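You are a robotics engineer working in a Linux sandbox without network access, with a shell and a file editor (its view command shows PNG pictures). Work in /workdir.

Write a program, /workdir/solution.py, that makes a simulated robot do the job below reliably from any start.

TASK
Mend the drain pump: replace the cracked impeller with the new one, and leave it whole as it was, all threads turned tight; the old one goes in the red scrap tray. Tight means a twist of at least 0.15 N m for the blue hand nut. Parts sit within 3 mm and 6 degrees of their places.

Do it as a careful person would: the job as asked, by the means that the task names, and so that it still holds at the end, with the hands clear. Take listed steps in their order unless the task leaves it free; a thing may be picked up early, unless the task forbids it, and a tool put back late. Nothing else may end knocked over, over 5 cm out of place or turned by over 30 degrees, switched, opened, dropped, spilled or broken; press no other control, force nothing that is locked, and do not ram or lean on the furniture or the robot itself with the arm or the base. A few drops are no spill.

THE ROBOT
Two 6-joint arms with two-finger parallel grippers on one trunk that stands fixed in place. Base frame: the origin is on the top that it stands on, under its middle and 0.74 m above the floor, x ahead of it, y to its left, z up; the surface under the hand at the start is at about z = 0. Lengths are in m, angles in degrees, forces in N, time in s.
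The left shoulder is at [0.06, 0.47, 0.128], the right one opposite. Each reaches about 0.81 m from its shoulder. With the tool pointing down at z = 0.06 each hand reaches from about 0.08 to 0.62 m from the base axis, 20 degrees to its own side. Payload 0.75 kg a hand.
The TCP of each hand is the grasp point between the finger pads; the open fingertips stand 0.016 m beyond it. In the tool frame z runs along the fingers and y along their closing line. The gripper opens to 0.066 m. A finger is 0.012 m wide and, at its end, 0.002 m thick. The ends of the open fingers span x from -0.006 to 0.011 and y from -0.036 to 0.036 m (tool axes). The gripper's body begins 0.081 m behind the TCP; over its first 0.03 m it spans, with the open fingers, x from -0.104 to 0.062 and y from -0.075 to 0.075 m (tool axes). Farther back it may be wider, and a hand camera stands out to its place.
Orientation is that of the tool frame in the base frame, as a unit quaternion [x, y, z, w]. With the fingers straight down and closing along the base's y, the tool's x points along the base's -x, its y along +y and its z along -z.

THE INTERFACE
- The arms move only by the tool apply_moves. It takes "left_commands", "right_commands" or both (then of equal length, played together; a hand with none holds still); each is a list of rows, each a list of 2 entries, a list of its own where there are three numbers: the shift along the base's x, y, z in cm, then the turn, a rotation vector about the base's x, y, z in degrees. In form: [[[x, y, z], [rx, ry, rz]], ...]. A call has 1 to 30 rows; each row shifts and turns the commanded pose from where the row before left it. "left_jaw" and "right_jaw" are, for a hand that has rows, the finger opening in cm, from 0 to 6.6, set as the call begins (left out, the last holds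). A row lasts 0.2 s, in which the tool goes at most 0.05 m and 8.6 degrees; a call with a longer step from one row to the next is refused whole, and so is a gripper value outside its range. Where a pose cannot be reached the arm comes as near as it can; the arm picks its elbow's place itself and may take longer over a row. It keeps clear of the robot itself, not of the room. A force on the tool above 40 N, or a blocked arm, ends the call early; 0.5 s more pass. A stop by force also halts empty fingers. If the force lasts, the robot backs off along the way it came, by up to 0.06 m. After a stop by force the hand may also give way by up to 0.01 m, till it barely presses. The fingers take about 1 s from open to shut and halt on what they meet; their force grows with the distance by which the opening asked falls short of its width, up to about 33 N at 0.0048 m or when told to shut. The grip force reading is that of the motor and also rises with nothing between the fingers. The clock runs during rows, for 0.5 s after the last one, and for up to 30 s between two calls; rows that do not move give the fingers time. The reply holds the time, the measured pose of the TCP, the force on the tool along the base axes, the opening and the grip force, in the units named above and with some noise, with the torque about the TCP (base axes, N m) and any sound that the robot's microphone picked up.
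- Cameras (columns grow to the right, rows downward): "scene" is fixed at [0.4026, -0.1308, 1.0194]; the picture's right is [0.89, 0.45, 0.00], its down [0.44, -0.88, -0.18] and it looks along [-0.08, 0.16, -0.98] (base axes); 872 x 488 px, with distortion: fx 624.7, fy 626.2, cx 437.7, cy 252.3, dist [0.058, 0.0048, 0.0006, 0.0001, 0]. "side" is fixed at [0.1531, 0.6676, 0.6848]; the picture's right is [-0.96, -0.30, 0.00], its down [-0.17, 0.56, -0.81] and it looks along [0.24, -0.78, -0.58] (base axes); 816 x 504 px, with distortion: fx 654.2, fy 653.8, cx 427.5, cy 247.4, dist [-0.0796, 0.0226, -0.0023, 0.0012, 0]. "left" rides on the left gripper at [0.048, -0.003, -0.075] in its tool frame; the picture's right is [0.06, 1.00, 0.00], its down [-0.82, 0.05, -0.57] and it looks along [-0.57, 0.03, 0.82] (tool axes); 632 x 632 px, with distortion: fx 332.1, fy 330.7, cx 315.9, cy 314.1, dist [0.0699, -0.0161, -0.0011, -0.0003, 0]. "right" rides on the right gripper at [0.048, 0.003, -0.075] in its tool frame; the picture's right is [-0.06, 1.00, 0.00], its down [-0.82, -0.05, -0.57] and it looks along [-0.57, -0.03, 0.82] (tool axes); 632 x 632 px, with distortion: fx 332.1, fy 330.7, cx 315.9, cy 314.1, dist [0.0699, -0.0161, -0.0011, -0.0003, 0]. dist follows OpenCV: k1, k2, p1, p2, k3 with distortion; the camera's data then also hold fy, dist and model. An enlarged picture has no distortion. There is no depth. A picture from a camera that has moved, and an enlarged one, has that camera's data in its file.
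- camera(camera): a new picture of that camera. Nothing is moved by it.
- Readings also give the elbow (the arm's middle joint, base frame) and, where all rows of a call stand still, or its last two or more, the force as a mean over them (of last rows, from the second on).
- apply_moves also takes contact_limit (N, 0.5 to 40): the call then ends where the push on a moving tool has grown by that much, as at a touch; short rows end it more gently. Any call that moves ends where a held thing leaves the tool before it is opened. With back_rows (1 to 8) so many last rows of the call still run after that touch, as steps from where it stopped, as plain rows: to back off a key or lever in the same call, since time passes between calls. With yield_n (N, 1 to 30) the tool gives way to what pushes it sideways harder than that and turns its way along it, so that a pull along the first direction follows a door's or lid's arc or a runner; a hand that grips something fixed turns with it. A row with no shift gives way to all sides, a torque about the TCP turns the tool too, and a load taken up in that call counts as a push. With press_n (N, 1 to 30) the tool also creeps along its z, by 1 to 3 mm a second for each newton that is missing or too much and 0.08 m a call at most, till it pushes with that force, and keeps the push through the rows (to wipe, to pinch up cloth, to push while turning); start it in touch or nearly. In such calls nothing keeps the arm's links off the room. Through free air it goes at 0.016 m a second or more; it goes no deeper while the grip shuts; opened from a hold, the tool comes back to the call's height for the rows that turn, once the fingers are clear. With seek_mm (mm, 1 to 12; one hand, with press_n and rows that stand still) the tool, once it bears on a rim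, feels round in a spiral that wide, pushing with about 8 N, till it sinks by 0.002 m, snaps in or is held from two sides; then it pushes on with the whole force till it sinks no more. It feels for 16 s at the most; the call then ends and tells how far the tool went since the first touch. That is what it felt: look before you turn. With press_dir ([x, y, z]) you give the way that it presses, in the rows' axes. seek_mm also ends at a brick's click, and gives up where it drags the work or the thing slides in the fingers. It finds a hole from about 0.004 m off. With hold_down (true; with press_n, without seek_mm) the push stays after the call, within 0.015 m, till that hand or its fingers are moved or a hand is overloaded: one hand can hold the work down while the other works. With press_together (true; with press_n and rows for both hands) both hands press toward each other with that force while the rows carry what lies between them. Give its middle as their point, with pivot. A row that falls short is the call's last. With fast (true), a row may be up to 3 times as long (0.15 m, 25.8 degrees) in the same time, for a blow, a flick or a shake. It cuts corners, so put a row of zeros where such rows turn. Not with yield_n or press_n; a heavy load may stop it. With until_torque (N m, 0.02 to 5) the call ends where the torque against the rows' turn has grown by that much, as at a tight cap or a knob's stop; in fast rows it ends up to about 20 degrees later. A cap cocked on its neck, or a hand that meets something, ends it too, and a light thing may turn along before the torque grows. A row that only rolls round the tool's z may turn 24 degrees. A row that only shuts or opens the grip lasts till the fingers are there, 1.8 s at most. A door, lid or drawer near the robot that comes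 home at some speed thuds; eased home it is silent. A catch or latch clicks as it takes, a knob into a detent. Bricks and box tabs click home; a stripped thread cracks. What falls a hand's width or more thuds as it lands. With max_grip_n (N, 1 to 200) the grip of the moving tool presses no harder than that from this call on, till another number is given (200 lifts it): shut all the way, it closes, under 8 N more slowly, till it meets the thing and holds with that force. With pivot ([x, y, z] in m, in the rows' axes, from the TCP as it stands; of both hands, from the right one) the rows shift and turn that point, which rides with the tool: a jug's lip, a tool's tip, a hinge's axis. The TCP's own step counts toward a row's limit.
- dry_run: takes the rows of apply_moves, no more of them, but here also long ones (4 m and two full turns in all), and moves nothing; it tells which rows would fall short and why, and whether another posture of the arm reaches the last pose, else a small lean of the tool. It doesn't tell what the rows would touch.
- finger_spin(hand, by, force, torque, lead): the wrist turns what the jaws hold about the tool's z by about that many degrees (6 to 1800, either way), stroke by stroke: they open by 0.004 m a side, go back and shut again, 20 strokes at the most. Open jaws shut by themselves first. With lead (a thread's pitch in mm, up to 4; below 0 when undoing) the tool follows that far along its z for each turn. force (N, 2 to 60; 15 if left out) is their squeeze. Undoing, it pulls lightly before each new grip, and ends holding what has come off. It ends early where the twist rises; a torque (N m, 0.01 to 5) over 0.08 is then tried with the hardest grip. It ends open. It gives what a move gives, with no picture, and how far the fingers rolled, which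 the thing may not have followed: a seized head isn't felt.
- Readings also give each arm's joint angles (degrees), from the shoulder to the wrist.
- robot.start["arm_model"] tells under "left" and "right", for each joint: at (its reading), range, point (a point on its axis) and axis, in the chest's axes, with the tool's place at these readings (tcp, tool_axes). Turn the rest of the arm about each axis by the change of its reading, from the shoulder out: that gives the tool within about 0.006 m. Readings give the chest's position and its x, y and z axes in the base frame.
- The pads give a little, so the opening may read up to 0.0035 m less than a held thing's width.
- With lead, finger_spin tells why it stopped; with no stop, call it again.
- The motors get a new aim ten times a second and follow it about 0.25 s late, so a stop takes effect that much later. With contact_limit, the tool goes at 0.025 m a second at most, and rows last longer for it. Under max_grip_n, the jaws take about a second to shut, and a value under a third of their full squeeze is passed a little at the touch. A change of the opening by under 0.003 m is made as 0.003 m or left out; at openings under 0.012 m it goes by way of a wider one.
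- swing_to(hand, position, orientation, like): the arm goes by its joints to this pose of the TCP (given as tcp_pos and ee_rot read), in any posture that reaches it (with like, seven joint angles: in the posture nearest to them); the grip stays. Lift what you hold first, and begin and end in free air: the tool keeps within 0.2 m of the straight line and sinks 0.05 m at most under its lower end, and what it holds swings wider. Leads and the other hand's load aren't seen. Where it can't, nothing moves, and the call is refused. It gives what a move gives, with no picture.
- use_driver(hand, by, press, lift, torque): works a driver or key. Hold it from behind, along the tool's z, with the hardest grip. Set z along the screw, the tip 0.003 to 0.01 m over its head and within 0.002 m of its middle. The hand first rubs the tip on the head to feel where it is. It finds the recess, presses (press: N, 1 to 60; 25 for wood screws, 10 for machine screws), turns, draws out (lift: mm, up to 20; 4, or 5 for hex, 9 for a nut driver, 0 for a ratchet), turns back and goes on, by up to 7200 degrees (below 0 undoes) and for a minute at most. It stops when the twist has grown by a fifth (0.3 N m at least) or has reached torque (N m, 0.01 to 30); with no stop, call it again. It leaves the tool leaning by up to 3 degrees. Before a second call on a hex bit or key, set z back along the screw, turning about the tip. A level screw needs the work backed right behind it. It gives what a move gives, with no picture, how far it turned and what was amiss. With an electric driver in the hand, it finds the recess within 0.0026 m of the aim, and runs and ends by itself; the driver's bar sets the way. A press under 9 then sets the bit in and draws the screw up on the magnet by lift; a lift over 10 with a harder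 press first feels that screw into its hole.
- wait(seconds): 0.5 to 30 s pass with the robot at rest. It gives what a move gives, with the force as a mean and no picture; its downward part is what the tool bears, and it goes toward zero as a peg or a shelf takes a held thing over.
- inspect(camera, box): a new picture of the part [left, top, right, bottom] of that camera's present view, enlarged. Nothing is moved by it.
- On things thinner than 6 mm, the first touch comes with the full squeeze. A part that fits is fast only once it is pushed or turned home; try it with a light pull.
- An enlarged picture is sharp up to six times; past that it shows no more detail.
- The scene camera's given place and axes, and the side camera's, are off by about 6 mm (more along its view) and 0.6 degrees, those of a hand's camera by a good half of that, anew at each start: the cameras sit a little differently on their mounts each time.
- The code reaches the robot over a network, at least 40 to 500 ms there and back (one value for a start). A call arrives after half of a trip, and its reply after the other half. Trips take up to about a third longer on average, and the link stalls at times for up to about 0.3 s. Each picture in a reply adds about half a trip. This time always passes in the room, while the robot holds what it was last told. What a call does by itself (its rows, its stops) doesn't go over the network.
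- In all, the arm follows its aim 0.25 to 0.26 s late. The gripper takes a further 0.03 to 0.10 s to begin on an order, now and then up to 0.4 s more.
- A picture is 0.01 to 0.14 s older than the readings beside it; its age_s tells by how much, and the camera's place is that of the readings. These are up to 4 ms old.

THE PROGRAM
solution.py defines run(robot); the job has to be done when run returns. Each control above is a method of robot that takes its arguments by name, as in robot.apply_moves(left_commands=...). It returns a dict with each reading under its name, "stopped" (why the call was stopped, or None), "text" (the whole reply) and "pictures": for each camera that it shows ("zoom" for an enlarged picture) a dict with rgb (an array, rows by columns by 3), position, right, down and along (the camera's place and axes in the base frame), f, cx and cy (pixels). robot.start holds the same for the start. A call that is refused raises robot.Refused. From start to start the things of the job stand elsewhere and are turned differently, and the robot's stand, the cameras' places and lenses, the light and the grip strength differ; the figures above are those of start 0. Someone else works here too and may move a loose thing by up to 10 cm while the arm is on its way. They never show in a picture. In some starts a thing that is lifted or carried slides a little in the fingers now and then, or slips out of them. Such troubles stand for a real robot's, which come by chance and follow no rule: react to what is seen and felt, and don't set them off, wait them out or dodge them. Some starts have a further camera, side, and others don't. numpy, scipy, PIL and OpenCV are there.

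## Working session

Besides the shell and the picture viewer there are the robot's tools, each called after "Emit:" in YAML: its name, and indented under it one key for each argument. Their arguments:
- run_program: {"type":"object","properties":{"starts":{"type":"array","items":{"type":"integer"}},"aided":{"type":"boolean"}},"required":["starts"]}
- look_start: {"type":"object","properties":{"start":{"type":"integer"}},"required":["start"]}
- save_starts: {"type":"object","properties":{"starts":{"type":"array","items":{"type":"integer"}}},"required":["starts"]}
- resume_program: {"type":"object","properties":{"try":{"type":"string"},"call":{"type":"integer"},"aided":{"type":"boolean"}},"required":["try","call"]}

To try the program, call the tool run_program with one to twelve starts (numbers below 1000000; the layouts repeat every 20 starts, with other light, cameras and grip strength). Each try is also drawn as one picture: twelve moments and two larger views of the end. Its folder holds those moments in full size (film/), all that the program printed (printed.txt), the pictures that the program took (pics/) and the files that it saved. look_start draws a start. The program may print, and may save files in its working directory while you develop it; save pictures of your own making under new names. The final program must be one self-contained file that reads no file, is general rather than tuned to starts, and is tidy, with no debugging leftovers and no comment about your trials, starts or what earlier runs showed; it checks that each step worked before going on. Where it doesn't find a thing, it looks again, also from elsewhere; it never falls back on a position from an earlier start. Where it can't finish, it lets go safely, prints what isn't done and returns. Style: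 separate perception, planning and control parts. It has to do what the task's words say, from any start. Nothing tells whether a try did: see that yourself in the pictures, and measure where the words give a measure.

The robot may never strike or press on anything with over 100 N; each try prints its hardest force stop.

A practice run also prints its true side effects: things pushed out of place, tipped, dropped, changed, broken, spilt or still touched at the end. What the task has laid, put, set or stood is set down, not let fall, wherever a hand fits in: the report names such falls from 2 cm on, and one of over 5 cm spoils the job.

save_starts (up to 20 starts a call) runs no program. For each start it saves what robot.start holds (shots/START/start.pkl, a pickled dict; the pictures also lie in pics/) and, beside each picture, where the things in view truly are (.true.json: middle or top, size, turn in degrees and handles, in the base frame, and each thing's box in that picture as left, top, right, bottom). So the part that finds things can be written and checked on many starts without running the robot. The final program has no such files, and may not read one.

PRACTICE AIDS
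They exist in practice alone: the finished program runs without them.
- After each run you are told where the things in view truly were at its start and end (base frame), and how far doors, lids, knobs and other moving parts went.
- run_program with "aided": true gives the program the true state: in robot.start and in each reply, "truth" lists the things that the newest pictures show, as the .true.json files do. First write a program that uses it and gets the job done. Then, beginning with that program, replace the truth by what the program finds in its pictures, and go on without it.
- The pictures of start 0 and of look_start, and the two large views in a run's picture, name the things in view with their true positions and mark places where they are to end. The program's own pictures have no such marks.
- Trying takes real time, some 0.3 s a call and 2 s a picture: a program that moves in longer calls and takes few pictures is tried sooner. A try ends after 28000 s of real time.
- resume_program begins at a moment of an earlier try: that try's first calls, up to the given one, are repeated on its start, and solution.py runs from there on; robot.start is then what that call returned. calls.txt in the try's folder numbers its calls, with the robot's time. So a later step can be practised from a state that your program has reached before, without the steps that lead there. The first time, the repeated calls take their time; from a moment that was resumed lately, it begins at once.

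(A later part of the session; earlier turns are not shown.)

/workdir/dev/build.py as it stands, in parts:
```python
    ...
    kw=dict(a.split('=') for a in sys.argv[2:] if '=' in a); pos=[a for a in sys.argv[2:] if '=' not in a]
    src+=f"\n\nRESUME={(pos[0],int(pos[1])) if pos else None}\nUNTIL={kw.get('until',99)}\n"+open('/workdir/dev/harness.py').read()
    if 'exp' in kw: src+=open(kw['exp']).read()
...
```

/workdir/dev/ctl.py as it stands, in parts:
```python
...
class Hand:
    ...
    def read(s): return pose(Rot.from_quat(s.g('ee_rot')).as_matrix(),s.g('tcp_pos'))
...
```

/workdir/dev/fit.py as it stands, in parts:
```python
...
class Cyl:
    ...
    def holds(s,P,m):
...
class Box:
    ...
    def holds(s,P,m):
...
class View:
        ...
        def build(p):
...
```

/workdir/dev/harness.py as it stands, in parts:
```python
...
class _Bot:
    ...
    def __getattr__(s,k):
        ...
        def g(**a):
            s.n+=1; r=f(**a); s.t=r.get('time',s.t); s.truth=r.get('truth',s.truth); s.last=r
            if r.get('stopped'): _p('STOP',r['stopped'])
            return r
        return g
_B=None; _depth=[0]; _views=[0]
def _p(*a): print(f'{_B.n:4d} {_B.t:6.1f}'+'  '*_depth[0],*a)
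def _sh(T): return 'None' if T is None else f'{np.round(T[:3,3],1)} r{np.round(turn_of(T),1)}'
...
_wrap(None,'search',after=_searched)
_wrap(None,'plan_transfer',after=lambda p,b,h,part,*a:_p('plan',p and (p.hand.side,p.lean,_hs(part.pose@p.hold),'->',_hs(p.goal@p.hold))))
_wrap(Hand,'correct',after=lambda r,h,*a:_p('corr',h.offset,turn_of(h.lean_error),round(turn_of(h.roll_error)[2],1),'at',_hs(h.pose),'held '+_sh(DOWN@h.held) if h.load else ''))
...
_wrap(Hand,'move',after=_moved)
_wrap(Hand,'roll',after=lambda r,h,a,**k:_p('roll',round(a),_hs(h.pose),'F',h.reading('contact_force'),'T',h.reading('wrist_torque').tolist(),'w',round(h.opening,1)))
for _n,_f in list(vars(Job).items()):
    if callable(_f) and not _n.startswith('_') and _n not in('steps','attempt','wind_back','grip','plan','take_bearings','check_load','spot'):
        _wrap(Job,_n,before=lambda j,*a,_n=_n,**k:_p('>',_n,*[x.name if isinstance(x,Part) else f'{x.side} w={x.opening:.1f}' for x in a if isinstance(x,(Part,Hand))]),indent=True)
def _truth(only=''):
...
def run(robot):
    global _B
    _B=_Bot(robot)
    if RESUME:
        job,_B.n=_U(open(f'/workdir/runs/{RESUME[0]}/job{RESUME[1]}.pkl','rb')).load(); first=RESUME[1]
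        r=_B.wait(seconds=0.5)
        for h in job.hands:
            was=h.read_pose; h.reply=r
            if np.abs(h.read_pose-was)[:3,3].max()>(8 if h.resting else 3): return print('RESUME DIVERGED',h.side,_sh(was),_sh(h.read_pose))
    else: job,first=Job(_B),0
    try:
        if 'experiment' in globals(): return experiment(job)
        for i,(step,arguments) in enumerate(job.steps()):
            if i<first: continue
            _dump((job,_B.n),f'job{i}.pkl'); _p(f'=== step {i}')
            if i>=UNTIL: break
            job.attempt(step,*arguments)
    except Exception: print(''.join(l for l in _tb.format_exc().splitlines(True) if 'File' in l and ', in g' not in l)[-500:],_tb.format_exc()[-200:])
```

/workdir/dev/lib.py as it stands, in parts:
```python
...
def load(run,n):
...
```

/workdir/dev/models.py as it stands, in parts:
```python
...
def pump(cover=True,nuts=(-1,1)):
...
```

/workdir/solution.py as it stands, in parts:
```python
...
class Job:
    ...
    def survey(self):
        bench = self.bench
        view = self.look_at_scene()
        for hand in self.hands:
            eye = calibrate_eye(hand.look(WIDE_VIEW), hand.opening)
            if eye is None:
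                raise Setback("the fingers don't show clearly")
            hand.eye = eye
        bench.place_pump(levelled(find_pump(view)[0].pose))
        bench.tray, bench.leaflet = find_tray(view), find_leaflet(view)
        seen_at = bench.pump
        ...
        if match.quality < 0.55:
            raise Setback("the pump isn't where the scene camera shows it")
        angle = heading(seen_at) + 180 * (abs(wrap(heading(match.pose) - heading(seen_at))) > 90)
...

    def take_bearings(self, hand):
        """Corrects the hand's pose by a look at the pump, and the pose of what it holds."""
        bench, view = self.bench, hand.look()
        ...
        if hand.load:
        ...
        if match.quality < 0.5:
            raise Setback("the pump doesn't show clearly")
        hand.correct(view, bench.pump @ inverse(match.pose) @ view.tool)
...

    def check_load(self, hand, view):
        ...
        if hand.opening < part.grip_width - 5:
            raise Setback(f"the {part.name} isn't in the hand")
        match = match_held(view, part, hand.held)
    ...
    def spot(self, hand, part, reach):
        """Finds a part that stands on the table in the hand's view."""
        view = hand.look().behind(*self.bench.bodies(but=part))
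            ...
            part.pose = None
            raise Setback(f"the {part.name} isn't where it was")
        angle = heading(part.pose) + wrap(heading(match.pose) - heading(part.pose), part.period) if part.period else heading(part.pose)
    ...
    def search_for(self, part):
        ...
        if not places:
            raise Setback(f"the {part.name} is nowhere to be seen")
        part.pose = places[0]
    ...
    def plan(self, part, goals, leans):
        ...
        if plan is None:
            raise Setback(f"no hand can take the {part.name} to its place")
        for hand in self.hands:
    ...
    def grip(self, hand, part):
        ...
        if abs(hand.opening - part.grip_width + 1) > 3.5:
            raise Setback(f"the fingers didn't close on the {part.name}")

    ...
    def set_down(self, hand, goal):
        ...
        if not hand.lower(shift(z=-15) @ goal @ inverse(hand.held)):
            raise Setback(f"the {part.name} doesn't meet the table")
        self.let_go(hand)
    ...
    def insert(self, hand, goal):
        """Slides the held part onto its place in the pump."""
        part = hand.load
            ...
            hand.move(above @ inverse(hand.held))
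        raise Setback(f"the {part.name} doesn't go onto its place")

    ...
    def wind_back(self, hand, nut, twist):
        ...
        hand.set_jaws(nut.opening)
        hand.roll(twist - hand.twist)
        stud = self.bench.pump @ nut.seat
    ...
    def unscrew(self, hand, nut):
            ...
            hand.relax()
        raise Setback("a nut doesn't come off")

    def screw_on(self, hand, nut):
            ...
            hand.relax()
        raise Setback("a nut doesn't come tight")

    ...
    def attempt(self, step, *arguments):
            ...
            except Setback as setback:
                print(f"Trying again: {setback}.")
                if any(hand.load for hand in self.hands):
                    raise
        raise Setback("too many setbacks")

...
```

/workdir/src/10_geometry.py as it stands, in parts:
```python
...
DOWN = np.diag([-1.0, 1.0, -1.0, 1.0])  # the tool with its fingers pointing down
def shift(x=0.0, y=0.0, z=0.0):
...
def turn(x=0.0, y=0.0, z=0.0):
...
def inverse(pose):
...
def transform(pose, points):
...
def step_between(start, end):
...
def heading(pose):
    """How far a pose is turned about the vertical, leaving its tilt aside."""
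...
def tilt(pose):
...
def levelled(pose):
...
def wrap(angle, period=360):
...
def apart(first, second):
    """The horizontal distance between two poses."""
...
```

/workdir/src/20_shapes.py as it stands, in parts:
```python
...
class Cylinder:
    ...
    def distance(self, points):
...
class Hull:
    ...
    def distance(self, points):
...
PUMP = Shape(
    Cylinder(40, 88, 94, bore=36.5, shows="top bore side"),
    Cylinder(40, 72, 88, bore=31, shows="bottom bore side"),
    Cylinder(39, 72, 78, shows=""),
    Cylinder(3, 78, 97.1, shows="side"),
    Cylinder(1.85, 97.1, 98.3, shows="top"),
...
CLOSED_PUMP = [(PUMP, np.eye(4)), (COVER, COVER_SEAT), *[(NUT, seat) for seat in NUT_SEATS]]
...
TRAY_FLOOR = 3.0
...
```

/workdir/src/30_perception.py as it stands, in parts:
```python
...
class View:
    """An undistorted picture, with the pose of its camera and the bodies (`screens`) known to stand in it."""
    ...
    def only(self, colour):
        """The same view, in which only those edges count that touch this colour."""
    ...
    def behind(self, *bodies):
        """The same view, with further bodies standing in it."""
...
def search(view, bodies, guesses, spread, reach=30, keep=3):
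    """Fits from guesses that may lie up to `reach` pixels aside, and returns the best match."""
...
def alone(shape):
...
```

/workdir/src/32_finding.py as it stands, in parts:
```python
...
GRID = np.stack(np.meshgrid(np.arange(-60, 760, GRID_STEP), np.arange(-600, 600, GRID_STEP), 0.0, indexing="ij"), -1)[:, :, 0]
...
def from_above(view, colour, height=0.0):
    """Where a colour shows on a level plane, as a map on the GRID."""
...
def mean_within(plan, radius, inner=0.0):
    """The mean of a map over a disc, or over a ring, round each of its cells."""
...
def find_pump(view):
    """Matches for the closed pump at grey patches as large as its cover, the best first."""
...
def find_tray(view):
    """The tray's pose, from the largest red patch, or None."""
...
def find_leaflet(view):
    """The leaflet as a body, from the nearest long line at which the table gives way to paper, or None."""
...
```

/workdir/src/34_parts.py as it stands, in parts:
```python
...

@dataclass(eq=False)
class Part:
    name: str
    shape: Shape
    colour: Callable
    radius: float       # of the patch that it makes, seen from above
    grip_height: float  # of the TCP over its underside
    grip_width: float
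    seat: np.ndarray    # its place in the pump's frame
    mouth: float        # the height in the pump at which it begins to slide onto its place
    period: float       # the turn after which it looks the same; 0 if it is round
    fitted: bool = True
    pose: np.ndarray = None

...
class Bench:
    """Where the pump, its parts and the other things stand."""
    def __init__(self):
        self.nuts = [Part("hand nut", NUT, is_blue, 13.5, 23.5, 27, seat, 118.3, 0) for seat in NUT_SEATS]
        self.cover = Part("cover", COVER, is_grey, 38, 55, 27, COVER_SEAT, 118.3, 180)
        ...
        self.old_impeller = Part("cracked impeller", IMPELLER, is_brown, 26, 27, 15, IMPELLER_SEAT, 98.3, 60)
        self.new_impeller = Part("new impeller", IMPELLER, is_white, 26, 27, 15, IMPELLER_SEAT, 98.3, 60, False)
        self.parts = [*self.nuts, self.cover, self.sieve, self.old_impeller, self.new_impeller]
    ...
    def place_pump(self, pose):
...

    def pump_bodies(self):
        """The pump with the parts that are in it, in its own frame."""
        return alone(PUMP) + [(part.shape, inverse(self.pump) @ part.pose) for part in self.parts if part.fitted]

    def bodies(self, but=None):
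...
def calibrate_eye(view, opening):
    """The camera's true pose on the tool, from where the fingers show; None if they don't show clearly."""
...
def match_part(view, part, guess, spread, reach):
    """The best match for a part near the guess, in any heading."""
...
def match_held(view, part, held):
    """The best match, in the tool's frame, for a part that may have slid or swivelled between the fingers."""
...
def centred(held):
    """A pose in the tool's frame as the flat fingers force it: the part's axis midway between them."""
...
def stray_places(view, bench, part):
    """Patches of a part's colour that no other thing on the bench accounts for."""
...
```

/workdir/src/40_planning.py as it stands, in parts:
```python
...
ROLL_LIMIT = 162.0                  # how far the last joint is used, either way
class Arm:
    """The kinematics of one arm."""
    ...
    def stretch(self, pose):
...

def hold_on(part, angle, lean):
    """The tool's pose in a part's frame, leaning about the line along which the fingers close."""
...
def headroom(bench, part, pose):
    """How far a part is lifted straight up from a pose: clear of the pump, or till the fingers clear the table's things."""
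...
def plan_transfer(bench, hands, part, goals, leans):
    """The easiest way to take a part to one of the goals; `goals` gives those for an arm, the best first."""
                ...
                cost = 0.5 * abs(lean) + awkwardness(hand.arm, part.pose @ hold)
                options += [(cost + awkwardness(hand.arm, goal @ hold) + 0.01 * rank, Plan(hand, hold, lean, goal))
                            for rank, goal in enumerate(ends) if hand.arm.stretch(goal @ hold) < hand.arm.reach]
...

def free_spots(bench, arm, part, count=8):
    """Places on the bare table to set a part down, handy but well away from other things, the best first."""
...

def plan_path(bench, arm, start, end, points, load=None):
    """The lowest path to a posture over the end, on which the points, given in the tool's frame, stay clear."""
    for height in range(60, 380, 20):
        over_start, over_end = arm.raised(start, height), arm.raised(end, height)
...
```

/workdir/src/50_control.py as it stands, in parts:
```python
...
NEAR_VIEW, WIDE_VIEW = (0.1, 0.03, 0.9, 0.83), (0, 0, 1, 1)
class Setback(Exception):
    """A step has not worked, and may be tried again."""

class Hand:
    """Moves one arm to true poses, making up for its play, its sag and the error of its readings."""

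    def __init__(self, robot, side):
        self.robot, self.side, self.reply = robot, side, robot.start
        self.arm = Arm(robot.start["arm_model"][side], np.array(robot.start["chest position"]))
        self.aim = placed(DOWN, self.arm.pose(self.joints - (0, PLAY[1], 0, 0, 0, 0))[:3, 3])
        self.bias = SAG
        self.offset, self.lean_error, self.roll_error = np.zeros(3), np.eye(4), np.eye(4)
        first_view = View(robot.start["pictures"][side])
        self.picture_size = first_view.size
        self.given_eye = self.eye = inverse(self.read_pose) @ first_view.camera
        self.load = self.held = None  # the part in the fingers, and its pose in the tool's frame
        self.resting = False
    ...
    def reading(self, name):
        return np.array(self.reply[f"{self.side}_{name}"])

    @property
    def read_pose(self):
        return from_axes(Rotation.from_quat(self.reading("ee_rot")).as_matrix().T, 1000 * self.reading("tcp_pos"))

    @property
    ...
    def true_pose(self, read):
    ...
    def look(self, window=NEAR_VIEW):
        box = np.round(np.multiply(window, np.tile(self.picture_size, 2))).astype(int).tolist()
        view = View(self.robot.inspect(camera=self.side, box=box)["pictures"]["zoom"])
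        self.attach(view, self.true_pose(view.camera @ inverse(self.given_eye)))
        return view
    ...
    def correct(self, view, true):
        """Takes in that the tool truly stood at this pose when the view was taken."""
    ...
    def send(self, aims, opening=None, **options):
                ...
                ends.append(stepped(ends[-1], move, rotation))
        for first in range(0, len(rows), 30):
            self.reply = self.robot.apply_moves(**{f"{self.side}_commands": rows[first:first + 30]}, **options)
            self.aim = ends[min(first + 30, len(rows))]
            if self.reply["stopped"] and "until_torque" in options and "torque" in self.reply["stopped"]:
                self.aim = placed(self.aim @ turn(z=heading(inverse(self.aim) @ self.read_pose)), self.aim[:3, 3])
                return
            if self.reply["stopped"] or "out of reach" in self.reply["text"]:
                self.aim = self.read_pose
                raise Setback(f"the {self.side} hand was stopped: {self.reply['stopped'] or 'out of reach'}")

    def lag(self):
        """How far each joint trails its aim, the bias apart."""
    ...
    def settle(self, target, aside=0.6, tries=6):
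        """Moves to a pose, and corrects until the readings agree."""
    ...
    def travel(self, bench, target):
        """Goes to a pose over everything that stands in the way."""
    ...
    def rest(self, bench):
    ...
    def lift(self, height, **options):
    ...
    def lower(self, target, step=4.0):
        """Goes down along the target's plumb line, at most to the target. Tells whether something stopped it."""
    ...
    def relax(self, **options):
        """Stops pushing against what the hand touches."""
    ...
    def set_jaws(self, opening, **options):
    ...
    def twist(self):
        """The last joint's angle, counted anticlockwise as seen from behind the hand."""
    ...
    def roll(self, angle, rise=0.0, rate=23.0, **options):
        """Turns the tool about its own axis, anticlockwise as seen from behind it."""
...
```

Emit:
run_program:
  starts: [5]
  aided: true

```text
start 5: the program ran to its end; ended at 114 s after 116 calls; force stops 0; side effects: none; picture: runs/024_start5/film.png
truly, at the start (base frame, m): new impeller middle [0.169, -0.043, 0.014], turned -121.0 degrees; fluff sieve middle [0.28, 0.1, 0.103], turned -90.0 degrees; pump cover middle [0.28, 0.1, 0.121], turned -90.0 degrees; blue hand nut middle [0.28, 0.166, 0.113], turned -90.0 degrees; blue hand nut middle [0.28, 0.034, 0.113], turned -90.0 degrees; red scrap tray top [0.28, -0.24, 0.003], turned -90.0 degrees; red scrap tray middle [0.28, -0.24, 0.018], turned -90.0 degrees; leaflet middle [0.571, 0.014, 0.133], turned -95.0 degrees
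truly, at the end (base frame, m): new impeller middle [0.169, -0.043, 0.014], turned -121.0 degrees; fluff sieve middle [0.28, 0.1, 0.103], turned -90.0 degrees; pump cover middle [0.28, 0.1, 0.121], turned -90.0 degrees; blue hand nut middle [0.28, 0.166, 0.113], turned -97.0 degrees; blue hand nut middle [0.28, 0.034, 0.113], turned -90.0 degrees; red scrap tray top [0.28, -0.24, 0.003], turned -90.0 degrees; leaflet middle [0.571, 0.014, 0.133], turned -95.0 degrees; red scrap tray middle [0.28, -0.24, 0.018], turned -90.0 degrees
at [278.9 162.5 123. ] lean[-0.2  0.1] yaw-0 
  20   30.7   settle miss [0.3 0.7 0.9] [ 0.1  0.2 -0.1]
2 0.7 -0.18 26.7   | 4 2.6 -0.19 26.7 -87.0  | 6 4.9 -0.16 26.7   | 8 7.0 -0.12 26.7 -83.0  | 10 8.9 -0.13 26.7   | 12 10.9 -0.1 26.7 -79.0  | 14 13.3 -0.07 26.7   | 16 15.3 -0.06 26.7 -75.0  | 18 17.8 0.01 26.7   | 20 19.4 -0.1 26.7 -71.0  | 
26 25.6 -0.03 26.7   | 32 31.7 -0.04 26.7 -59.0  | 38 37.3 -0.06 26.7   | 44 43.8 0.0 26.7 -47.0  | 50 49.8 -0.02 26.7   | 56 55.9 -0.04 26.7 -35.0  | 
50 51.0 0.08 26.7   | 44 44.8 0.06 26.7 -47.0  | 38 38.5 0.02 26.7   | 32 32.5 0.01 26.7 -58.0  | 26 26.2 0.0 26.7   | 20 20.4 0.02 26.7 -70.0  | 
17 17.2 0.04 26.7   | 14 14.4 0.08 26.7 -76.0  | 11 11.5 0.09 26.7   | 8 8.6 0.16 26.7 -82.0  | 5 5.6 0.14 26.7   | 2 3.1 0.22 26.7 -87.0  | -1 -0.1 0.18 26.7   | -4 -3.2 0.27 26.7 -93.0  | -7 -6.1 0.24 26.7   | -10 -8.4 0.35 26.7 -98.0  | -13 -12.0 0.26 26.7   | -16 -14.6 0.24 26.7 -99.0  | -19 -18.2 0.18 26.4   | -22 -21.3 0.07 26.1 -99.0  | -25 -24.3 0.21 25.7   | -28 -26.9 0.25 25.7 -99.0  | -31 -29.2 0.38 25.7   | -34 -32.3 0.4 25.7 -103.0  | -37 -35.1 0.44 25.7   | -40 -38.7 0.48 25.7 -107.0  | -43 -41.0 0.51 25.7   | -46 -43.5 0.54 25.7 -111.0  | -49 -46.7 0.59 25.7   | -52 -49.8 0.59 26.1 -114.0  |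 
-50 -50.4 0.08 26.1   | -48 -49.5 -0.13 26.1 -114.0  | -46 -47.2 -0.13 25.7   | -44 -45.7 -0.19 25.7 -114.0  | -42 -44.0 -0.3 25.7   | -40 -42.4 -0.33 25.7 -113.0  | -38 -40.4 -0.41 25.7   | -36 -38.8 -0.46 25.7 -113.0  | -34 -36.8 -0.49 25.7   | -32 -34.7 -0.42 25.7 -109.0  | -30 -32.1 -0.44 25.7   | -28 -30.0 -0.4 25.7 -105.0  | -26 -28.4 -0.34 25.7   | -24 -26.4 -0.37 25.7 -101.0  | -22 -24.2 -0.34 25.7   | -20 -21.9 -0.31 25.7 -97.0  | 
time: 111.7
left_tcp_pos: [0.2784, 0.1652, 0.1244]
left_ee_rot: [0.158, 0.987, -0.008, 0.0]
left_contact_force: [1.0, -1.7, -1.1]
left_wrist_torque: [-0.05, -0.06, -0.31]
left_gripper_width: 0.0257
left_finger_force: 33.0
left_joint angles: [54.0, 5.7, 0.0, 103.0, 0.8, 70.7, 35.5]
left_elbow: [0.1121, 0.3981, 0.4209]
right_tcp_pos: [0.2933, -0.471, 0.2919]
right_ee_rot: [0.002, 1.0, -0.002, -0.009]
right_contact_force: [-0.7, 1.1, 1.6]
right_wrist_torque: [0.0, -0.05, -0.01]
right_gripper_width: 0.066
right_finger_force: 0.1
right_joint angles: [-0.1, -21.8, 0.0, 99.7, -0.2, 103.2, 0.0]
right_elbow: [0.0039, -0.47, 0.429]
left joints allow a turn about the tool's z of: [210.0, -130.0]
chest position: [0.0, -0.0, 0.1279]
chest axes: [[1.0, 0.0, 0.0], [0.0, 1.0, 0.0], [0.0, 0.0, 1.0]]
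```

```bash
cd /workdir; python3 dev/lay.py; cat dev/t21.py; ls -la --time-style=full-iso runs/024_start5/s000.pkl runs/024_start5/printed.txt runs/023_start5/s000.pkl runs/023_start5/printed.txt; ls -d runs/014* runs/015* | head -30 | xargs stat -c '%y %n' | cut -c12-19,36-
```

```text
0 pump [0.33 0.05] 0.50/0.59 nutR 0.56/0.53 | imp [0.47, -0.011] 0.63/0.62 rel [140. -61.] | tray [0.441, -0.142] -90.0 0.72/0.50 | leaf [9, 9] 0 1
1 pump [0.33 0.05] 0.50/0.59 nutR 0.56/0.53 | imp [0.227, -0.075] 0.57/0.43 rel [-103. -125.] | tray [0.417, -0.151] 41.0 0.72/0.48 | leaf [9, 9] 0 1
2 pump [0.28 0.05] 0.47/0.56 nutR 0.53/0.50 | imp [0.097, -0.111] 0.58/0.36 rel [-183. -161.] | tray [0.28, -0.29] -90.0 0.79/0.28 | leaf [0.66, 0.094] -88.0 1
3 pump [0.28 0.1 ] 0.43/0.61 nutR 0.49/0.55 | imp [0.179, 0.103] 0.39/0.59 rel [-101.    3.] | tray [0.232, -0.122] 74.0 0.62/0.39 | leaf [0.611, 0.158] -102.0 1
4 pump [0.33 0.05] 0.50/0.59 nutR 0.56/0.53 | imp [0.406, -0.033] 0.61/0.56 rel [ 76. -83.] | tray [0.261, -0.156] 116.0 0.66/0.37 | leaf [0.604, 0.085] -87.0 1
5 pump [0.28 0.1 ] 0.43/0.61 nutR 0.49/0.55 | imp [0.169, -0.043] 0.52/0.44 rel [-111. -143.] | tray [0.28, -0.24] -90.0 0.74/0.32 | leaf [0.571, 0.014] -95.0 1
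6 pump [0.33 0.  ] 0.54/0.54 nutR 0.60/0.49 | imp [0.237, -0.052] 0.55/0.45 rel [-93. -52.] | tray [0.439, -0.184] -97.0 0.76/0.47 | leaf [0.677, 0.112] -88.0 1
7 pump [0.28 0.1 ] 0.43/0.61 nutR 0.49/0.55 | imp [0.409, 0.072] 0.53/0.64 rel [129. -28.] | tray [0.28, -0.24] -90.0 0.74/0.32 | leaf [0.596, 0.177] -95.0 1
8 pump [0.23 0.1 ] 0.41/0.59 nutR 0.47/0.53 | imp [0.1, 0.106] 0.37/0.58 rel [-130.    6.] | tray [0.23, -0.24] -90.0 0.73/0.29 | leaf [0.48, 0.2] -104.0 1
9 pump [0.28 0.1 ] 0.43/0.61 nutR 0.49/0.55 | imp [0.292, -0.039] 0.56/0.49 rel [  12. -139.] | tray [0.28, -0.24] -90.0 0.74/0.32 | leaf [0.607, 0.159] -101.0 1
10 pump [0.28 0.1 ] 0.43/0.61 nutR 0.49/0.55 | imp [0.391, 0.104] 0.49/0.66 rel [111.   4.] | tray [0.28, -0.24] -90.0 0.74/0.32 | leaf [0.605, -0.023] -97.0 1
11 pump [0.28 0.1 ] 0.43/0.61 nutR 0.49/0.55 | imp [0.155, 0.133] 0.35/0.61 rel [-125.   33.] | tray [0.28, -0.24] -90.0 0.74/0.32 | leaf [0.62, -0.031] -79.0 1
12 pump [0.28 0.1 ] 0.43/0.61 nutR 0.49/0.55 | imp [0.127, 0.081] 0.39/0.56 rel [-153.  -19.] | tray [0.28, -0.24] -90.0 0.74/0.32 | leaf [0.526, 0.021] -108.0 1
13 pump [0.28 0.1 ] 0.43/0.61 nutR 0.49/0.55 | imp [0.322, -0.026] 0.56/0.52 rel [  42. -126.] | tray [0.28, -0.24] -90.0 0.74/0.32 | leaf [0.565, -0.02] -85.0 1
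14 pump [0.18 0.1 ] 0.39/0.58 nutR 0.45/0.52 | imp [0.152, -0.047] 0.53/0.43 rel [ -28. -147.] | tray [0.18, -0.24] -90.0 0.72/0.26 | leaf [0.512, 0.081] -78.0 1
15 pump [0.33 0.05] 0.50/0.59 nutR 0.56/0.53 | imp [0.322, -0.166] 0.69/0.40 rel [  -8. -216.] | tray [0.33, -0.29] -90.0 0.81/0.32 | leaf [0.617, 0.112] -110.0 1
16 pump [0.28 0.05] 0.47/0.56 nutR 0.53/0.50 | imp [0.301, -0.085] 0.61/0.45 rel [  21. -135.] | tray [0.331, -0.247] 138.0 0.77/0.35 | leaf [0.57, 0.105] -86.0 1
17 pump [0.23 0.1 ] 0.41/0.59 nutR 0.47/0.53 | imp [0.305, -0.084] 0.61/0.46 rel [  75. -184.] | tray [0.23, -0.24] -90.0 0.73/0.29 | leaf [0.549, 0.016] -72.0 1
18 pump [0.33 0.1 ] 0.46/0.63 nutR 0.51/0.57 | imp [0.431, 0.03] 0.58/0.62 rel [101. -70.] | tray [0.33, -0.111] -6.0 0.64/0.45 | leaf [0.674, 0.188] -76.0 1
19 pump [0.28 0.1 ] 0.43/0.61 nutR 0.49/0.55 | imp [0.303, 0.23] 0.34/0.74 rel [ 23. 130.] | tray [0.28, -0.24] -90.0 0.74/0.32 | leaf [0.513, 0.214] -78.0 1
from lib import *; from lay import layout; import time
out=[]
for k in range(20):
    v=View(rest(k)['scene']); L=layout(k); P=np.array(L['pump cover']['centre'][:2])*1e3
    t=time.time(); ms=find_pump(v)
    print(k,round(time.time()-t,1),[(round(m.quality,2),*(m.pose[:2,3]-P).round().tolist(),round(heading(m.pose))) for m in ms], find_tray(v)[:2,3]-np.array(L['red scrap tray']['centre'][:2])*1e3)
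    r=[]
    for s in ('left','right'):
        D=rest(k); v=View(D[s]); tool=v.camera@inverse(D[s+'_eye'])
        m=search(v.only(lambda r,b,l:l>-1),alone(finger_edges(D[s+'_w'])),[shift(*v.camera[:3,2]*d)@tool for d in (-8,-4,0,4,8)],(5,5,5,.6,.6,.6),reach=40,keep=5)
        if m.quality<0.985: print('    eye',s,round(m.quality,2),sh(inverse(tool)@m.pose))
-rw-r--r-- 1 agent agent    7293 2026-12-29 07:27:59.633682272 +0000 runs/023_start5/printed.txt
-rw-r--r-- 1 agent agent 1248489 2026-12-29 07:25:30.211874949 +0000 runs/023_start5/s000.pkl
-rw-r--r-- 1 agent agent    4435 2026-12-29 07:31:43.065691696 +0000 runs/024_start5/printed.txt
-rw-r--r-- 1 agent agent 1212859 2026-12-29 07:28:47.341830498 +0000 runs/024_start5/s000.pkl
06:19:10 runs/014_start0
06:19:10 runs/014_start1
06:19:10 runs/014_start2
06:19:10 runs/014_start3
06:18:56 runs/014_start4
06:18:58 runs/014_start5
06:18:58 runs/014_start6
06:19:19 runs/014_start7
06:18:55 runs/014_start8
06:19:21 runs/014_start9
06:35:45 runs/015_start10
06:35:45 runs/015_start11
06:35:43 runs/015_start12
06:35:45 runs/015_start13
06:35:31 runs/015_start14
06:35:33 runs/015_start15
06:35:55 runs/015_start16
06:35:55 runs/015_start17
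06:35:33 runs/015_start18
06:35:33 runs/015_start19
```

```bash
cd /workdir; python3 - <<'EOF'
p='src/50_control.py'; s=open(p).read()
s=s.replace('''class Hand:
    """Moves one arm to true poses, making up for its play, its sag and the error of its readings."""

    def __init__(self, robot, side):
        self.robot, self.side, self.reply = robot, side, robot.start
        self.arm = Arm(robot.start["arm_model"][side], np.array(robot.start["chest position"]))
''','''class Link:
    """The robot, with the latest of its readings."""

    def __init__(self, robot):
        self.robot, self.start, self.reply = robot, robot.start, robot.start

    def apply_moves(self, **arguments):
        try:
            self.reply = self.robot.apply_moves(**arguments)
        except self.robot.Refused as refusal:
            raise Setback(f"a move was refused ({refusal})") from refusal
        return self.reply

    def look(self, camera, window=WIDE_VIEW):
        size = np.shape(self.start["pictures"][camera]["rgb"])[1::-1]
        box = np.round(np.multiply(window, size * 2)).astype(int).tolist()
        return View(self.robot.inspect(camera=camera, box=box)["pictures"]["zoom"])


class Hand:
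    """Moves one arm to true poses, making up for its play, its sag and the error of its readings."""

    def __init__(self, link, side):
        self.link, self.side = link, side
        self.arm = Arm(link.start["arm_model"][side], np.array(link.start["chest position"]))
''')
s=s.replace('''        first_view = View(robot.start["pictures"][side])
        self.picture_size = first_view.size
        self.given_eye = self.eye = inverse(self.read_pose) @ first_view.camera
''','''        self.given_eye = self.eye = inverse(self.read_pose) @ View(link.start["pictures"][side]).camera
''')
s=s.replace('np.array(self.reply[f"{self.side}_{name}"])','np.array(self.link.reply[f"{self.side}_{name}"])')
s=s.replace('''        box = np.round(np.multiply(window, np.tile(self.picture_size, 2))).astype(int).tolist()
        view = View(self.robot.inspect(camera=self.side, box=box)["pictures"]["zoom"])
''','''        view = self.link.look(self.side, window)
''')
a=s.index('        for first in range(0, len(rows), 30):'); b=s.index('    def lag(self):')
s=s[:a]+'''        for first in range(0, len(rows), 30):
            reply = self.link.apply_moves(**{f"{self.side}_commands": rows[first:first + 30]}, **options)
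            self.aim = ends[min(first + 30, len(rows))]
            if "until_torque" in options and "torque grew" in (reply["stopped"] or ""):
                self.aim = self.aim @ turn(z=heading(inverse(self.aim) @ self.read_pose))
                return
            if reply["stopped"] or "out of reach" in reply["text"]:
                self.aim = self.read_pose
                raise Setback(f"the {self.side} hand was held up ({reply['stopped'] or 'out of reach'})")

'''+s[b:]
open(p,'w').write(s)

p='src/40_planning.py'; s=open(p).read()
a=s.index('@dataclass\nclass Plan:'); b=s.index('def hold_on')
s=s[:a]+'''@dataclass
class Plan:
    """How a part gets from where it is to its goal."""
    hand: object
    hold: np.ndarray  # the tool's pose in the part's frame
    goal: np.ndarray


'''+s[b:]
s=s.replace("Plan(hand, hold, lean, goal)","Plan(hand, hold, goal)")
a=s.index('def free_spots'); b=s.index('def plan_path')
s=s[:a]+'''def free_spots(bench, arms, part, count=8):
    """Places on the bare table to set a part down, handy for the arms but away from other things, the best first."""
    upright = turn(z=heading(part.pose))
    footprint = transform(upright, part.shape.corners[::2])
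    usable = (mean_within(bench.bare, np.abs(footprint[:, :2]).max() + 15) > 0.9) & (GRID[..., 0] > 80)
    for arm in arms:
        distances = np.linalg.norm(GRID[..., :2] - arm.shoulder[:2], axis=2)
        usable &= (distances > 250) & (distances < 400 + 70 * len(arms))
    spots, bodies = [], [(shape, inverse(pose)) for shape, pose in bench.bodies(but=part)]
    for place in GRID[::10, ::10][usable[::10, ::10]]:
        gap = min(shape.distance(transform(into_shape, footprint + place)) for shape, into_shape in bodies)
        if gap > 25:
            cost = abs(apart(shift(*place), bench.pump) - 200) + 8 * max(0, 60 - gap)
            spots.append((cost, shift(*place) @ upright))
    return [spot for _, spot in sorted(spots, key=lambda spot: spot[0])[:count]]


'''+s[b:]
s=s.replace("for height in range(60, 380, 20):","for height in range(100, 380, 20):")
open(p,'w').write(s)

p='src/34_parts.py'; s=open(p).read()
s=s.replace('''    fitted: bool = True
''','''    thread: float = 0.0  # how far over its seat its thread takes hold
    fitted: bool = True
''')
s=s.replace('seat, 118.3, 0) for','seat, 118.3, 0, 7) for').replace("98.3, 60, False)","98.3, 60, 0, False)")
open(p,'w').write(s)
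EOF
cat > src/60_job.py <<'EOF'
# ======================================================================================
# Control: the job
# ======================================================================================

LEANS = (0, 8, -8, 16, -16, 24, -24, 32, -32)
STROKE_RISE = 0.9   # how far a nut travels in one full stroke of the wrist
TIGHT = 0.30        # N m as read: the 0.15 N m asked for, the wrist's friction and a margin


class Job:
    def __init__(self, robot):
        self.link, self.bench = Link(robot), Bench()
        self.hands = [Hand(self.link, "left"), Hand(self.link, "right")]
        self.scene_error = np.eye(4)

    # ---- looking

    def look_at_scene(self):
        for hand in self.hands:
            hand.rest(self.bench)
        view = self.link.look("scene")
        view.camera = self.scene_error @ view.camera
        return view

    def survey(self):
        bench = self.bench
        view = self.look_at_scene()
        for hand in self.hands:
            eye = calibrate_eye(hand.look(WIDE_VIEW), hand.opening)
            if eye is None:
                raise Setback("the fingers don't show clearly")
            hand.eye = eye
        bench.place_pump(levelled(find_pump(view)[0].pose))
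        bench.tray, bench.leaflet = find_tray(view), find_leaflet(view)
        seen_at = bench.pump
        hand = min(self.hands, key=lambda hand: hand.arm.stretch(bench.pump @ DOWN))
        hand.travel(bench, shift(*bench.pump[:2, 3], 195) @ DOWN)
        close = hand.look(WIDE_VIEW)
        guesses = [bench.pump @ turn(z=angle + flip) for angle in range(-9, 10, 3) for flip in (0, 180)]
        match = search(close, CLOSED_PUMP, guesses, (15, 15, 8, 2, 2, 6), reach=80, keep=6)
        if match.quality < 0.55:
            raise Setback("the pump isn't where the scene camera shows it")
        angle = heading(seen_at) + 180 * (abs(wrap(heading(match.pose) - heading(seen_at))) > 90)
        bench.place_pump(shift(*match.pose[:2, 3]) @ turn(z=angle))
        hand.correct(close, bench.pump @ inverse(match.pose) @ close.tool)
        self.scene_error = shift(*(bench.pump - seen_at)[:2, 3])
        view.camera = self.scene_error @ view.camera
        bench.tray, bench.leaflet, bench.bare = find_tray(view), find_leaflet(view), from_above(view, is_table)
        bench.new_impeller.pose = stray_places(view, bench, bench.new_impeller)[0]

    def take_bearings(self, hand, doubtful=None):
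        """Corrects the hand's pose by a look at the pump, and the pose of what it holds."""
        bench, view = self.bench, hand.look()
        screened = view
        if hand.load:
            self.check_load(hand, view)
            screened = view.behind((hand.load.shape, view.tool @ hand.held))
        if doubtful:
            screened = view.behind((doubtful.shape, doubtful.pose))
        bodies = bench.pump_bodies(but=doubtful)
        match = search(screened, bodies, [bench.pump], (6, 6, 6, 2, 2, 3), reach=24)
        if match.quality < 0.7:
            guesses = [shift(z=height) @ bench.pump @ turn(z=angle) for angle in range(-6, 7, 3) for height in (-5, 0, 5)]
            match = search(screened, bodies, guesses, (8, 8, 8, 2, 2, 4), reach=70, keep=5)
        if match.quality < 0.5:
            raise Setback("the pump doesn't show clearly")
        hand.correct(view, bench.pump @ inverse(match.pose) @ view.tool)
        return view

    def check_load(self, hand, view):
        part = hand.load
        if not hand.grips(part):
            raise Setback(f"the {part.name} isn't in the hand")
        match = match_held(view, part, hand.held)
        if match.quality > 0.4:
            hand.held = match.pose

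    def spot(self, hand, part, reach):
        """Finds a part that stands on the table in the hand's view."""
        view = hand.look().behind(*self.bench.bodies(but=part))
        match = match_part(view, part, part.pose, (10, 10, 4, 1, 1, 6), reach)
        if match.quality < 0.5:
            part.pose = None
            raise Setback(f"the {part.name} isn't where it was")
        turned = wrap(heading(match.pose) - heading(part.pose), part.period) if part.period else 0
        part.pose = shift(*match.pose[:3, 3]) @ turn(z=heading(part.pose) + turned)

    def check_seated(self, hand, part, goal):
        view = self.take_bearings(hand, doubtful=part).behind(*self.bench.bodies(but=part))
        guesses = [shift(z=height) @ part.pose for height in (0, 3, 6, -3)]
        match = search(view.only(part.colour), alone(part.shape), guesses, (1, 1, 4, 2, 2, 3), reach=6, keep=4)
        if match.quality < 0.4:
            part.pose, part.fitted = None, False
            raise Setback(f"the {part.name} isn't in the pump")
        part.pose = match.pose
        if match.pose[2, 3] - goal[2, 3] > 2.4 or tilt(match.pose) > 4:
            raise Setback(f"the {part.name} doesn't sit on its place")

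    def search_for(self, part):
        view = self.look_at_scene()
        places = stray_places(view, self.bench, part)
        if not places:
            raise Setback(f"the {part.name} is nowhere to be seen")
        part.pose = places[0]

    # ---- handling

    def plan(self, part, goals):
        leans = (0,) if part.thread and part.fitted else LEANS
        plan = plan_transfer(self.bench, self.hands, part, goals, leans)
        if plan is None:
            raise Setback(f"no hand can take the {part.name} to its place")
        for hand in self.hands:
            if hand is not plan.hand:
                hand.rest(self.bench)
        return plan

    def reach_for(self, part, goals):
        """Brings the open fingers round a part, in a way that lets them take it to one of the goals."""
        if part.pose is None:
            self.search_for(part)
        for _ in range(3):
            plan, expected = self.plan(part, goals), part.pose
            hand = plan.hand
            hand.travel(self.bench, shift(z=max(25, headroom(self.bench, part, expected))) @ expected @ plan.hold)
            hand.set_jaws(part.opening)
            self.sight(hand, part, reach=60)
            if apart(part.pose, expected) < 12 and abs(heading(inverse(expected) @ part.pose)) < 10:
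                break
        hand.settle(shift(z=20) @ part.pose @ plan.hold, aside=1.5)
        hand.move(part.pose @ plan.hold)
        self.sight(hand, part, reach=24)
        hand.settle(part.pose @ plan.hold, aside=0.8)
        return plan

    def sight(self, hand, part, reach):
        if part.fitted:
            self.take_bearings(hand)
        else:
            self.spot(hand, part, reach)

    def grip(self, hand, part):
        hand.set_jaws(0)
        hand.relax()
        if not hand.grips(part):
            raise Setback(f"the fingers didn't close on the {part.name}")

    def fetch(self, part, goals):
        """Picks a part up, and returns the hand that holds it and its goal."""
        plan = self.reach_for(part, goals)
        hand = plan.hand
        if part.thread and part.fitted:
            self.unscrew(hand, part)
        else:
            self.grip(hand, part)
        hand.load, hand.held = part, centred(inverse(hand.pose) @ part.pose)
        lifted = shift(z=headroom(self.bench, part, part.pose)) @ part.pose
        part.pose, part.fitted = None, False
        hand.move(lifted @ inverse(hand.held), stride=8)
        self.check_load(hand, hand.look())
        if part.thread:
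            hand.held = hand.held @ turn(z=-heading(plan.hold @ hand.held))
        return hand, plan.goal

    def let_go(self, hand):
        hand.relax()
        part, hand.load = hand.load, None
        part.pose = hand.pose @ hand.held
        hand.set_jaws(part.opening)

    def set_down(self, hand, goal):
        part = hand.load
        hand.travel(self.bench, shift(z=25) @ goal @ inverse(hand.held))
        self.check_load(hand, hand.look())
        hand.move(shift(z=8) @ goal @ inverse(hand.held))
        if not hand.lower(shift(z=-18) @ goal @ inverse(hand.held)):
            raise Setback(f"the {part.name} doesn't meet the table")
        self.let_go(hand)
        part.pose = levelled(part.pose)
        hand.lift(45)
        self.spot(hand, part, reach=24)

    def insert(self, hand, goal):
        """Slides the held part onto its place in the pump."""
        part = hand.load
        above = shift(z=part.mouth + 3 - goal[2, 3]) @ goal
        hand.travel(self.bench, shift(z=6) @ above @ inverse(hand.held))
        for _ in range(8):
            for _ in range(4):
                self.take_bearings(hand)
                move, rotation = step_between(hand.pose @ hand.held, above)
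                if np.linalg.norm(move[:2]) < 0.6 and abs(move[2]) < 2 and np.linalg.norm(rotation[:2]) < 1.5:
                    break
                hand.settle(above @ inverse(hand.held), aside=0.4)
            hand.lower(shift(z=-8) @ goal @ inverse(hand.held))
            self.take_bearings(hand)
            if (hand.pose @ hand.held)[2, 3] < goal[2, 3] + (5 if part.thread else 2.4):
                return
            hand.relax()
            hand.move(above @ inverse(hand.held))
        raise Setback(f"the {part.name} doesn't go onto its place")

    # ---- the nuts

    def wind_back(self, hand, nut, twist):
        """Opens the fingers, turns the hand to the start of a stroke and takes hold of the nut again."""
        hand.set_jaws(nut.opening)
        hand.roll(twist - hand.twist)
        hand.settle(nut.pose @ hold_on(nut, heading(hand.pose @ DOWN) - heading(nut.pose), 0), aside=1.0, tries=4)
        self.grip(hand, nut)

    def follow_thread(self, nut, rise):
        seat = self.bench.pump @ nut.seat
        nut.pose = shift(z=np.clip(nut.pose[2, 3] + rise - seat[2, 3], 0, nut.thread)) @ seat

    def unscrew(self, hand, nut):
        """Turns a nut stroke by stroke, until it follows a light pull."""
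        for _ in range(14):
            self.wind_back(hand, nut, -ROLL_LIMIT)
            hand.roll(ROLL_LIMIT - hand.twist, rise=STROKE_RISE)
            self.follow_thread(nut, STROKE_RISE)
            before = hand.pose[2, 3]
            hand.lift(5, learning=0)
            if hand.pose[2, 3] - before > 2.5:
                self.follow_thread(nut, nut.thread)
                nut.pose = shift(z=hand.pose[2, 3] - before) @ nut.pose
                return
            hand.relax()
        raise Setback("a nut doesn't come off")

    def screw_on(self, hand, nut):
        """Turns a nut stroke by stroke, and in small steps at the end, until the wrist reads a tight twist."""
        for _ in range(14):
            self.follow_thread(nut, -STROKE_RISE)
            self.wind_back(hand, nut, ROLL_LIMIT)
            hand.lift(-2, learning=0)
            hand.roll(-ROLL_LIMIT - hand.twist, rise=-STROKE_RISE, rate=8, until_torque=0.12)
            for _ in range(24):
                if hand.twist < 5 - ROLL_LIMIT:
                    break
                hand.roll(-3)
                if hand.reading("wrist_torque")[2] >= TIGHT:
                    hand.relax()
                    return
            hand.relax()
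        raise Setback("a nut doesn't come tight")

    # ---- steps

    def take_off(self, part):
        self.set_down(*self.fetch(part, lambda arm: free_spots(self.bench, [arm], part)))

    def scrap(self, part):
        spots = [self.bench.tray @ shift(z=TRAY_FLOOR) @ turn(z=angle) for angle in range(0, 360, 30)]
        self.set_down(*self.fetch(part, lambda arm: spots))

    def put_on(self, part):
        seat = self.bench.pump @ shift(z=part.thread) @ part.seat
        goals = [seat @ turn(z=angle) for angle in range(0, 360, 15 if part.thread else part.period or 360)]
        hand, goal = self.fetch(part, lambda arm: goals)
        self.insert(hand, goal)
        self.let_go(hand)
        part.fitted = True
        hand.lift(20)
        self.check_seated(hand, part, goal)

    def tighten(self, nut):
        self.follow_thread(nut, 0)
        hand = self.reach_for(nut, lambda arm: [nut.pose]).hand
        self.screw_on(hand, nut)
        hand.set_jaws(nut.opening)
        hand.roll(-heading(hand.pose @ DOWN) % 360 if False else -hand.twist)
        hand.lift(20)
        self.check_seated(hand, nut, self.bench.pump @ nut.seat)

    def stand_clear(self):
        for hand in self.hands:
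            hand.rest(self.bench)

    # ---- setbacks

    def recover(self):
        """Frees the hands: what they still hold is set down."""
        for hand in self.hands:
            if hand.load and hand.grips(hand.load):
                part = hand.load
                part.pose = hand.pose @ hand.held
                spots = free_spots(self.bench, [hand.arm], part)
                part.pose = None
                self.set_down(hand, spots[0])
            elif not hand.resting:
                hand.load = None
                hand.relax()
                hand.set_jaws(max(hand.opening, 43))
                hand.lift(30)

    def attempt(self, step, *arguments):
        for _ in range(5):
            try:
                return step(*arguments)
            except Setback as setback:
                print(f"Trying again: {setback}.")
                self.recover()
        raise Setback("too many setbacks")

    def steps(self):
        bench = self.bench
        return [(self.survey, ()),
                *[(self.take_off, (part,)) for part in (*bench.nuts, bench.cover, bench.sieve)],
                (self.scrap, (bench.old_impeller,)),
                *[(self.put_on, (part,)) for part in (bench.new_impeller, bench.sieve, bench.cover)],
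                *[(step, (nut,)) for nut in bench.nuts for step in (self.put_on, self.tighten)],
                (self.stand_clear, ())]


def run(robot):
    job = Job(robot)
    for step, arguments in job.steps():
        job.attempt(step, *arguments)
EOF
python3 - <<'EOF'
p='/workdir/src/60_job.py'; s=open(p).read()
s=s.replace("hand.roll(-heading(hand.pose @ DOWN) % 360 if False else -hand.twist)","hand.roll(twist - hand.twist)")
s=s.replace("        self.screw_on(hand, nut)\n","        twist = hand.twist\n        self.screw_on(hand, nut)\n")
open(p,'w').write(s)
p='/workdir/src/34_parts.py'; s=open(p).read()
s=s.replace('''    def pump_bodies(self):
        """The pump with the parts that are in it, in its own frame."""
        return alone(PUMP) + [(part.shape, inverse(self.pump) @ part.pose) for part in self.parts if part.fitted]
''','''    def pump_bodies(self, but=None):
        """The pump with the parts that are in it, in its own frame."""
        return alone(PUMP) + [(part.shape, inverse(self.pump) @ part.pose)
                              for part in self.parts if part.fitted and part is not but]
''')
open(p,'w').write(s)
p='/workdir/src/50_control.py'; s=open(p).read()
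s=s.replace('''    @property
    def pose(self):
        return self.true_pose(self.read_pose)
''','''    def grips(self, part):
        return abs(self.opening - part.grip_width + 1) < 3.5

    @property
    def pose(self):
        return self.true_pose(self.read_pose)
''')
open(p,'w').write(s)

p='/workdir/dev/harness.py'; s=open(p).read()
s=s.replace("def _p(*a): print(f'{_B.n:4d} {_B.t:6.1f}'+'  '*_depth[0],*a)","""_log=open('log.txt','w',buffering=1); _print=print
def _p(*a): _print(f'{_B.n:4d} {_B.t:6.1f}'+'  '*_depth[0],*a,file=_log)
def print(*a,**k):
    _p('!!',*a); _print(_B.n,*[str(x)[:600 if 'File' in str(x) else 130] for x in a],**k)
    if 'Trying' in str(a[:1]) and _B.start.get('truth'): _truth()""")
s=s.replace("if r.get('stopped'): _p('STOP',r['stopped'])","""if r.get('stopped'): _p('STOP',r['stopped'])
            if 'sound' in r['text'].lower() or 'heard' in r['text'].lower(): _p('SOUND',[l for l in r['text'].splitlines() if 'sound' in l.lower() or 'heard' in l.lower()])""")
s=s.replace("plan',p and (p.hand.side,p.lean,","plan',p and (p.hand.side,")
s=s.replace("('steps','attempt','wind_back','grip','plan','take_bearings','check_load','spot')","('steps','attempt','wind_back','grip','plan','take_bearings','check_load','spot','sight','follow_thread')")
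s=s.replace("""        r=_B.wait(seconds=0.5)
        for h in job.hands:
            was=h.read_pose; h.reply=r
            if""","""        before=[h.read_pose for h in job.hands]; job.link.reply=_B.wait(seconds=0.5)
        for h,was in zip(job.hands,before):
            if""")
s=s.replace("h.reading('wrist_torque').tolist()","h.reading('wrist_torque').tolist()")
s=s.replace("            job.attempt(step,*arguments)\n","            job.attempt(step,*arguments)\n        else: print('DONE')\n")
open(p,'w').write(s)
p='/workdir/dev/build.py'; s=open(p).read()
s=s.replace("printed.txt","log.txt")
open(p,'w').write(s)
EOF
python3 dev/build.py dev
```

```text
(no output)
```

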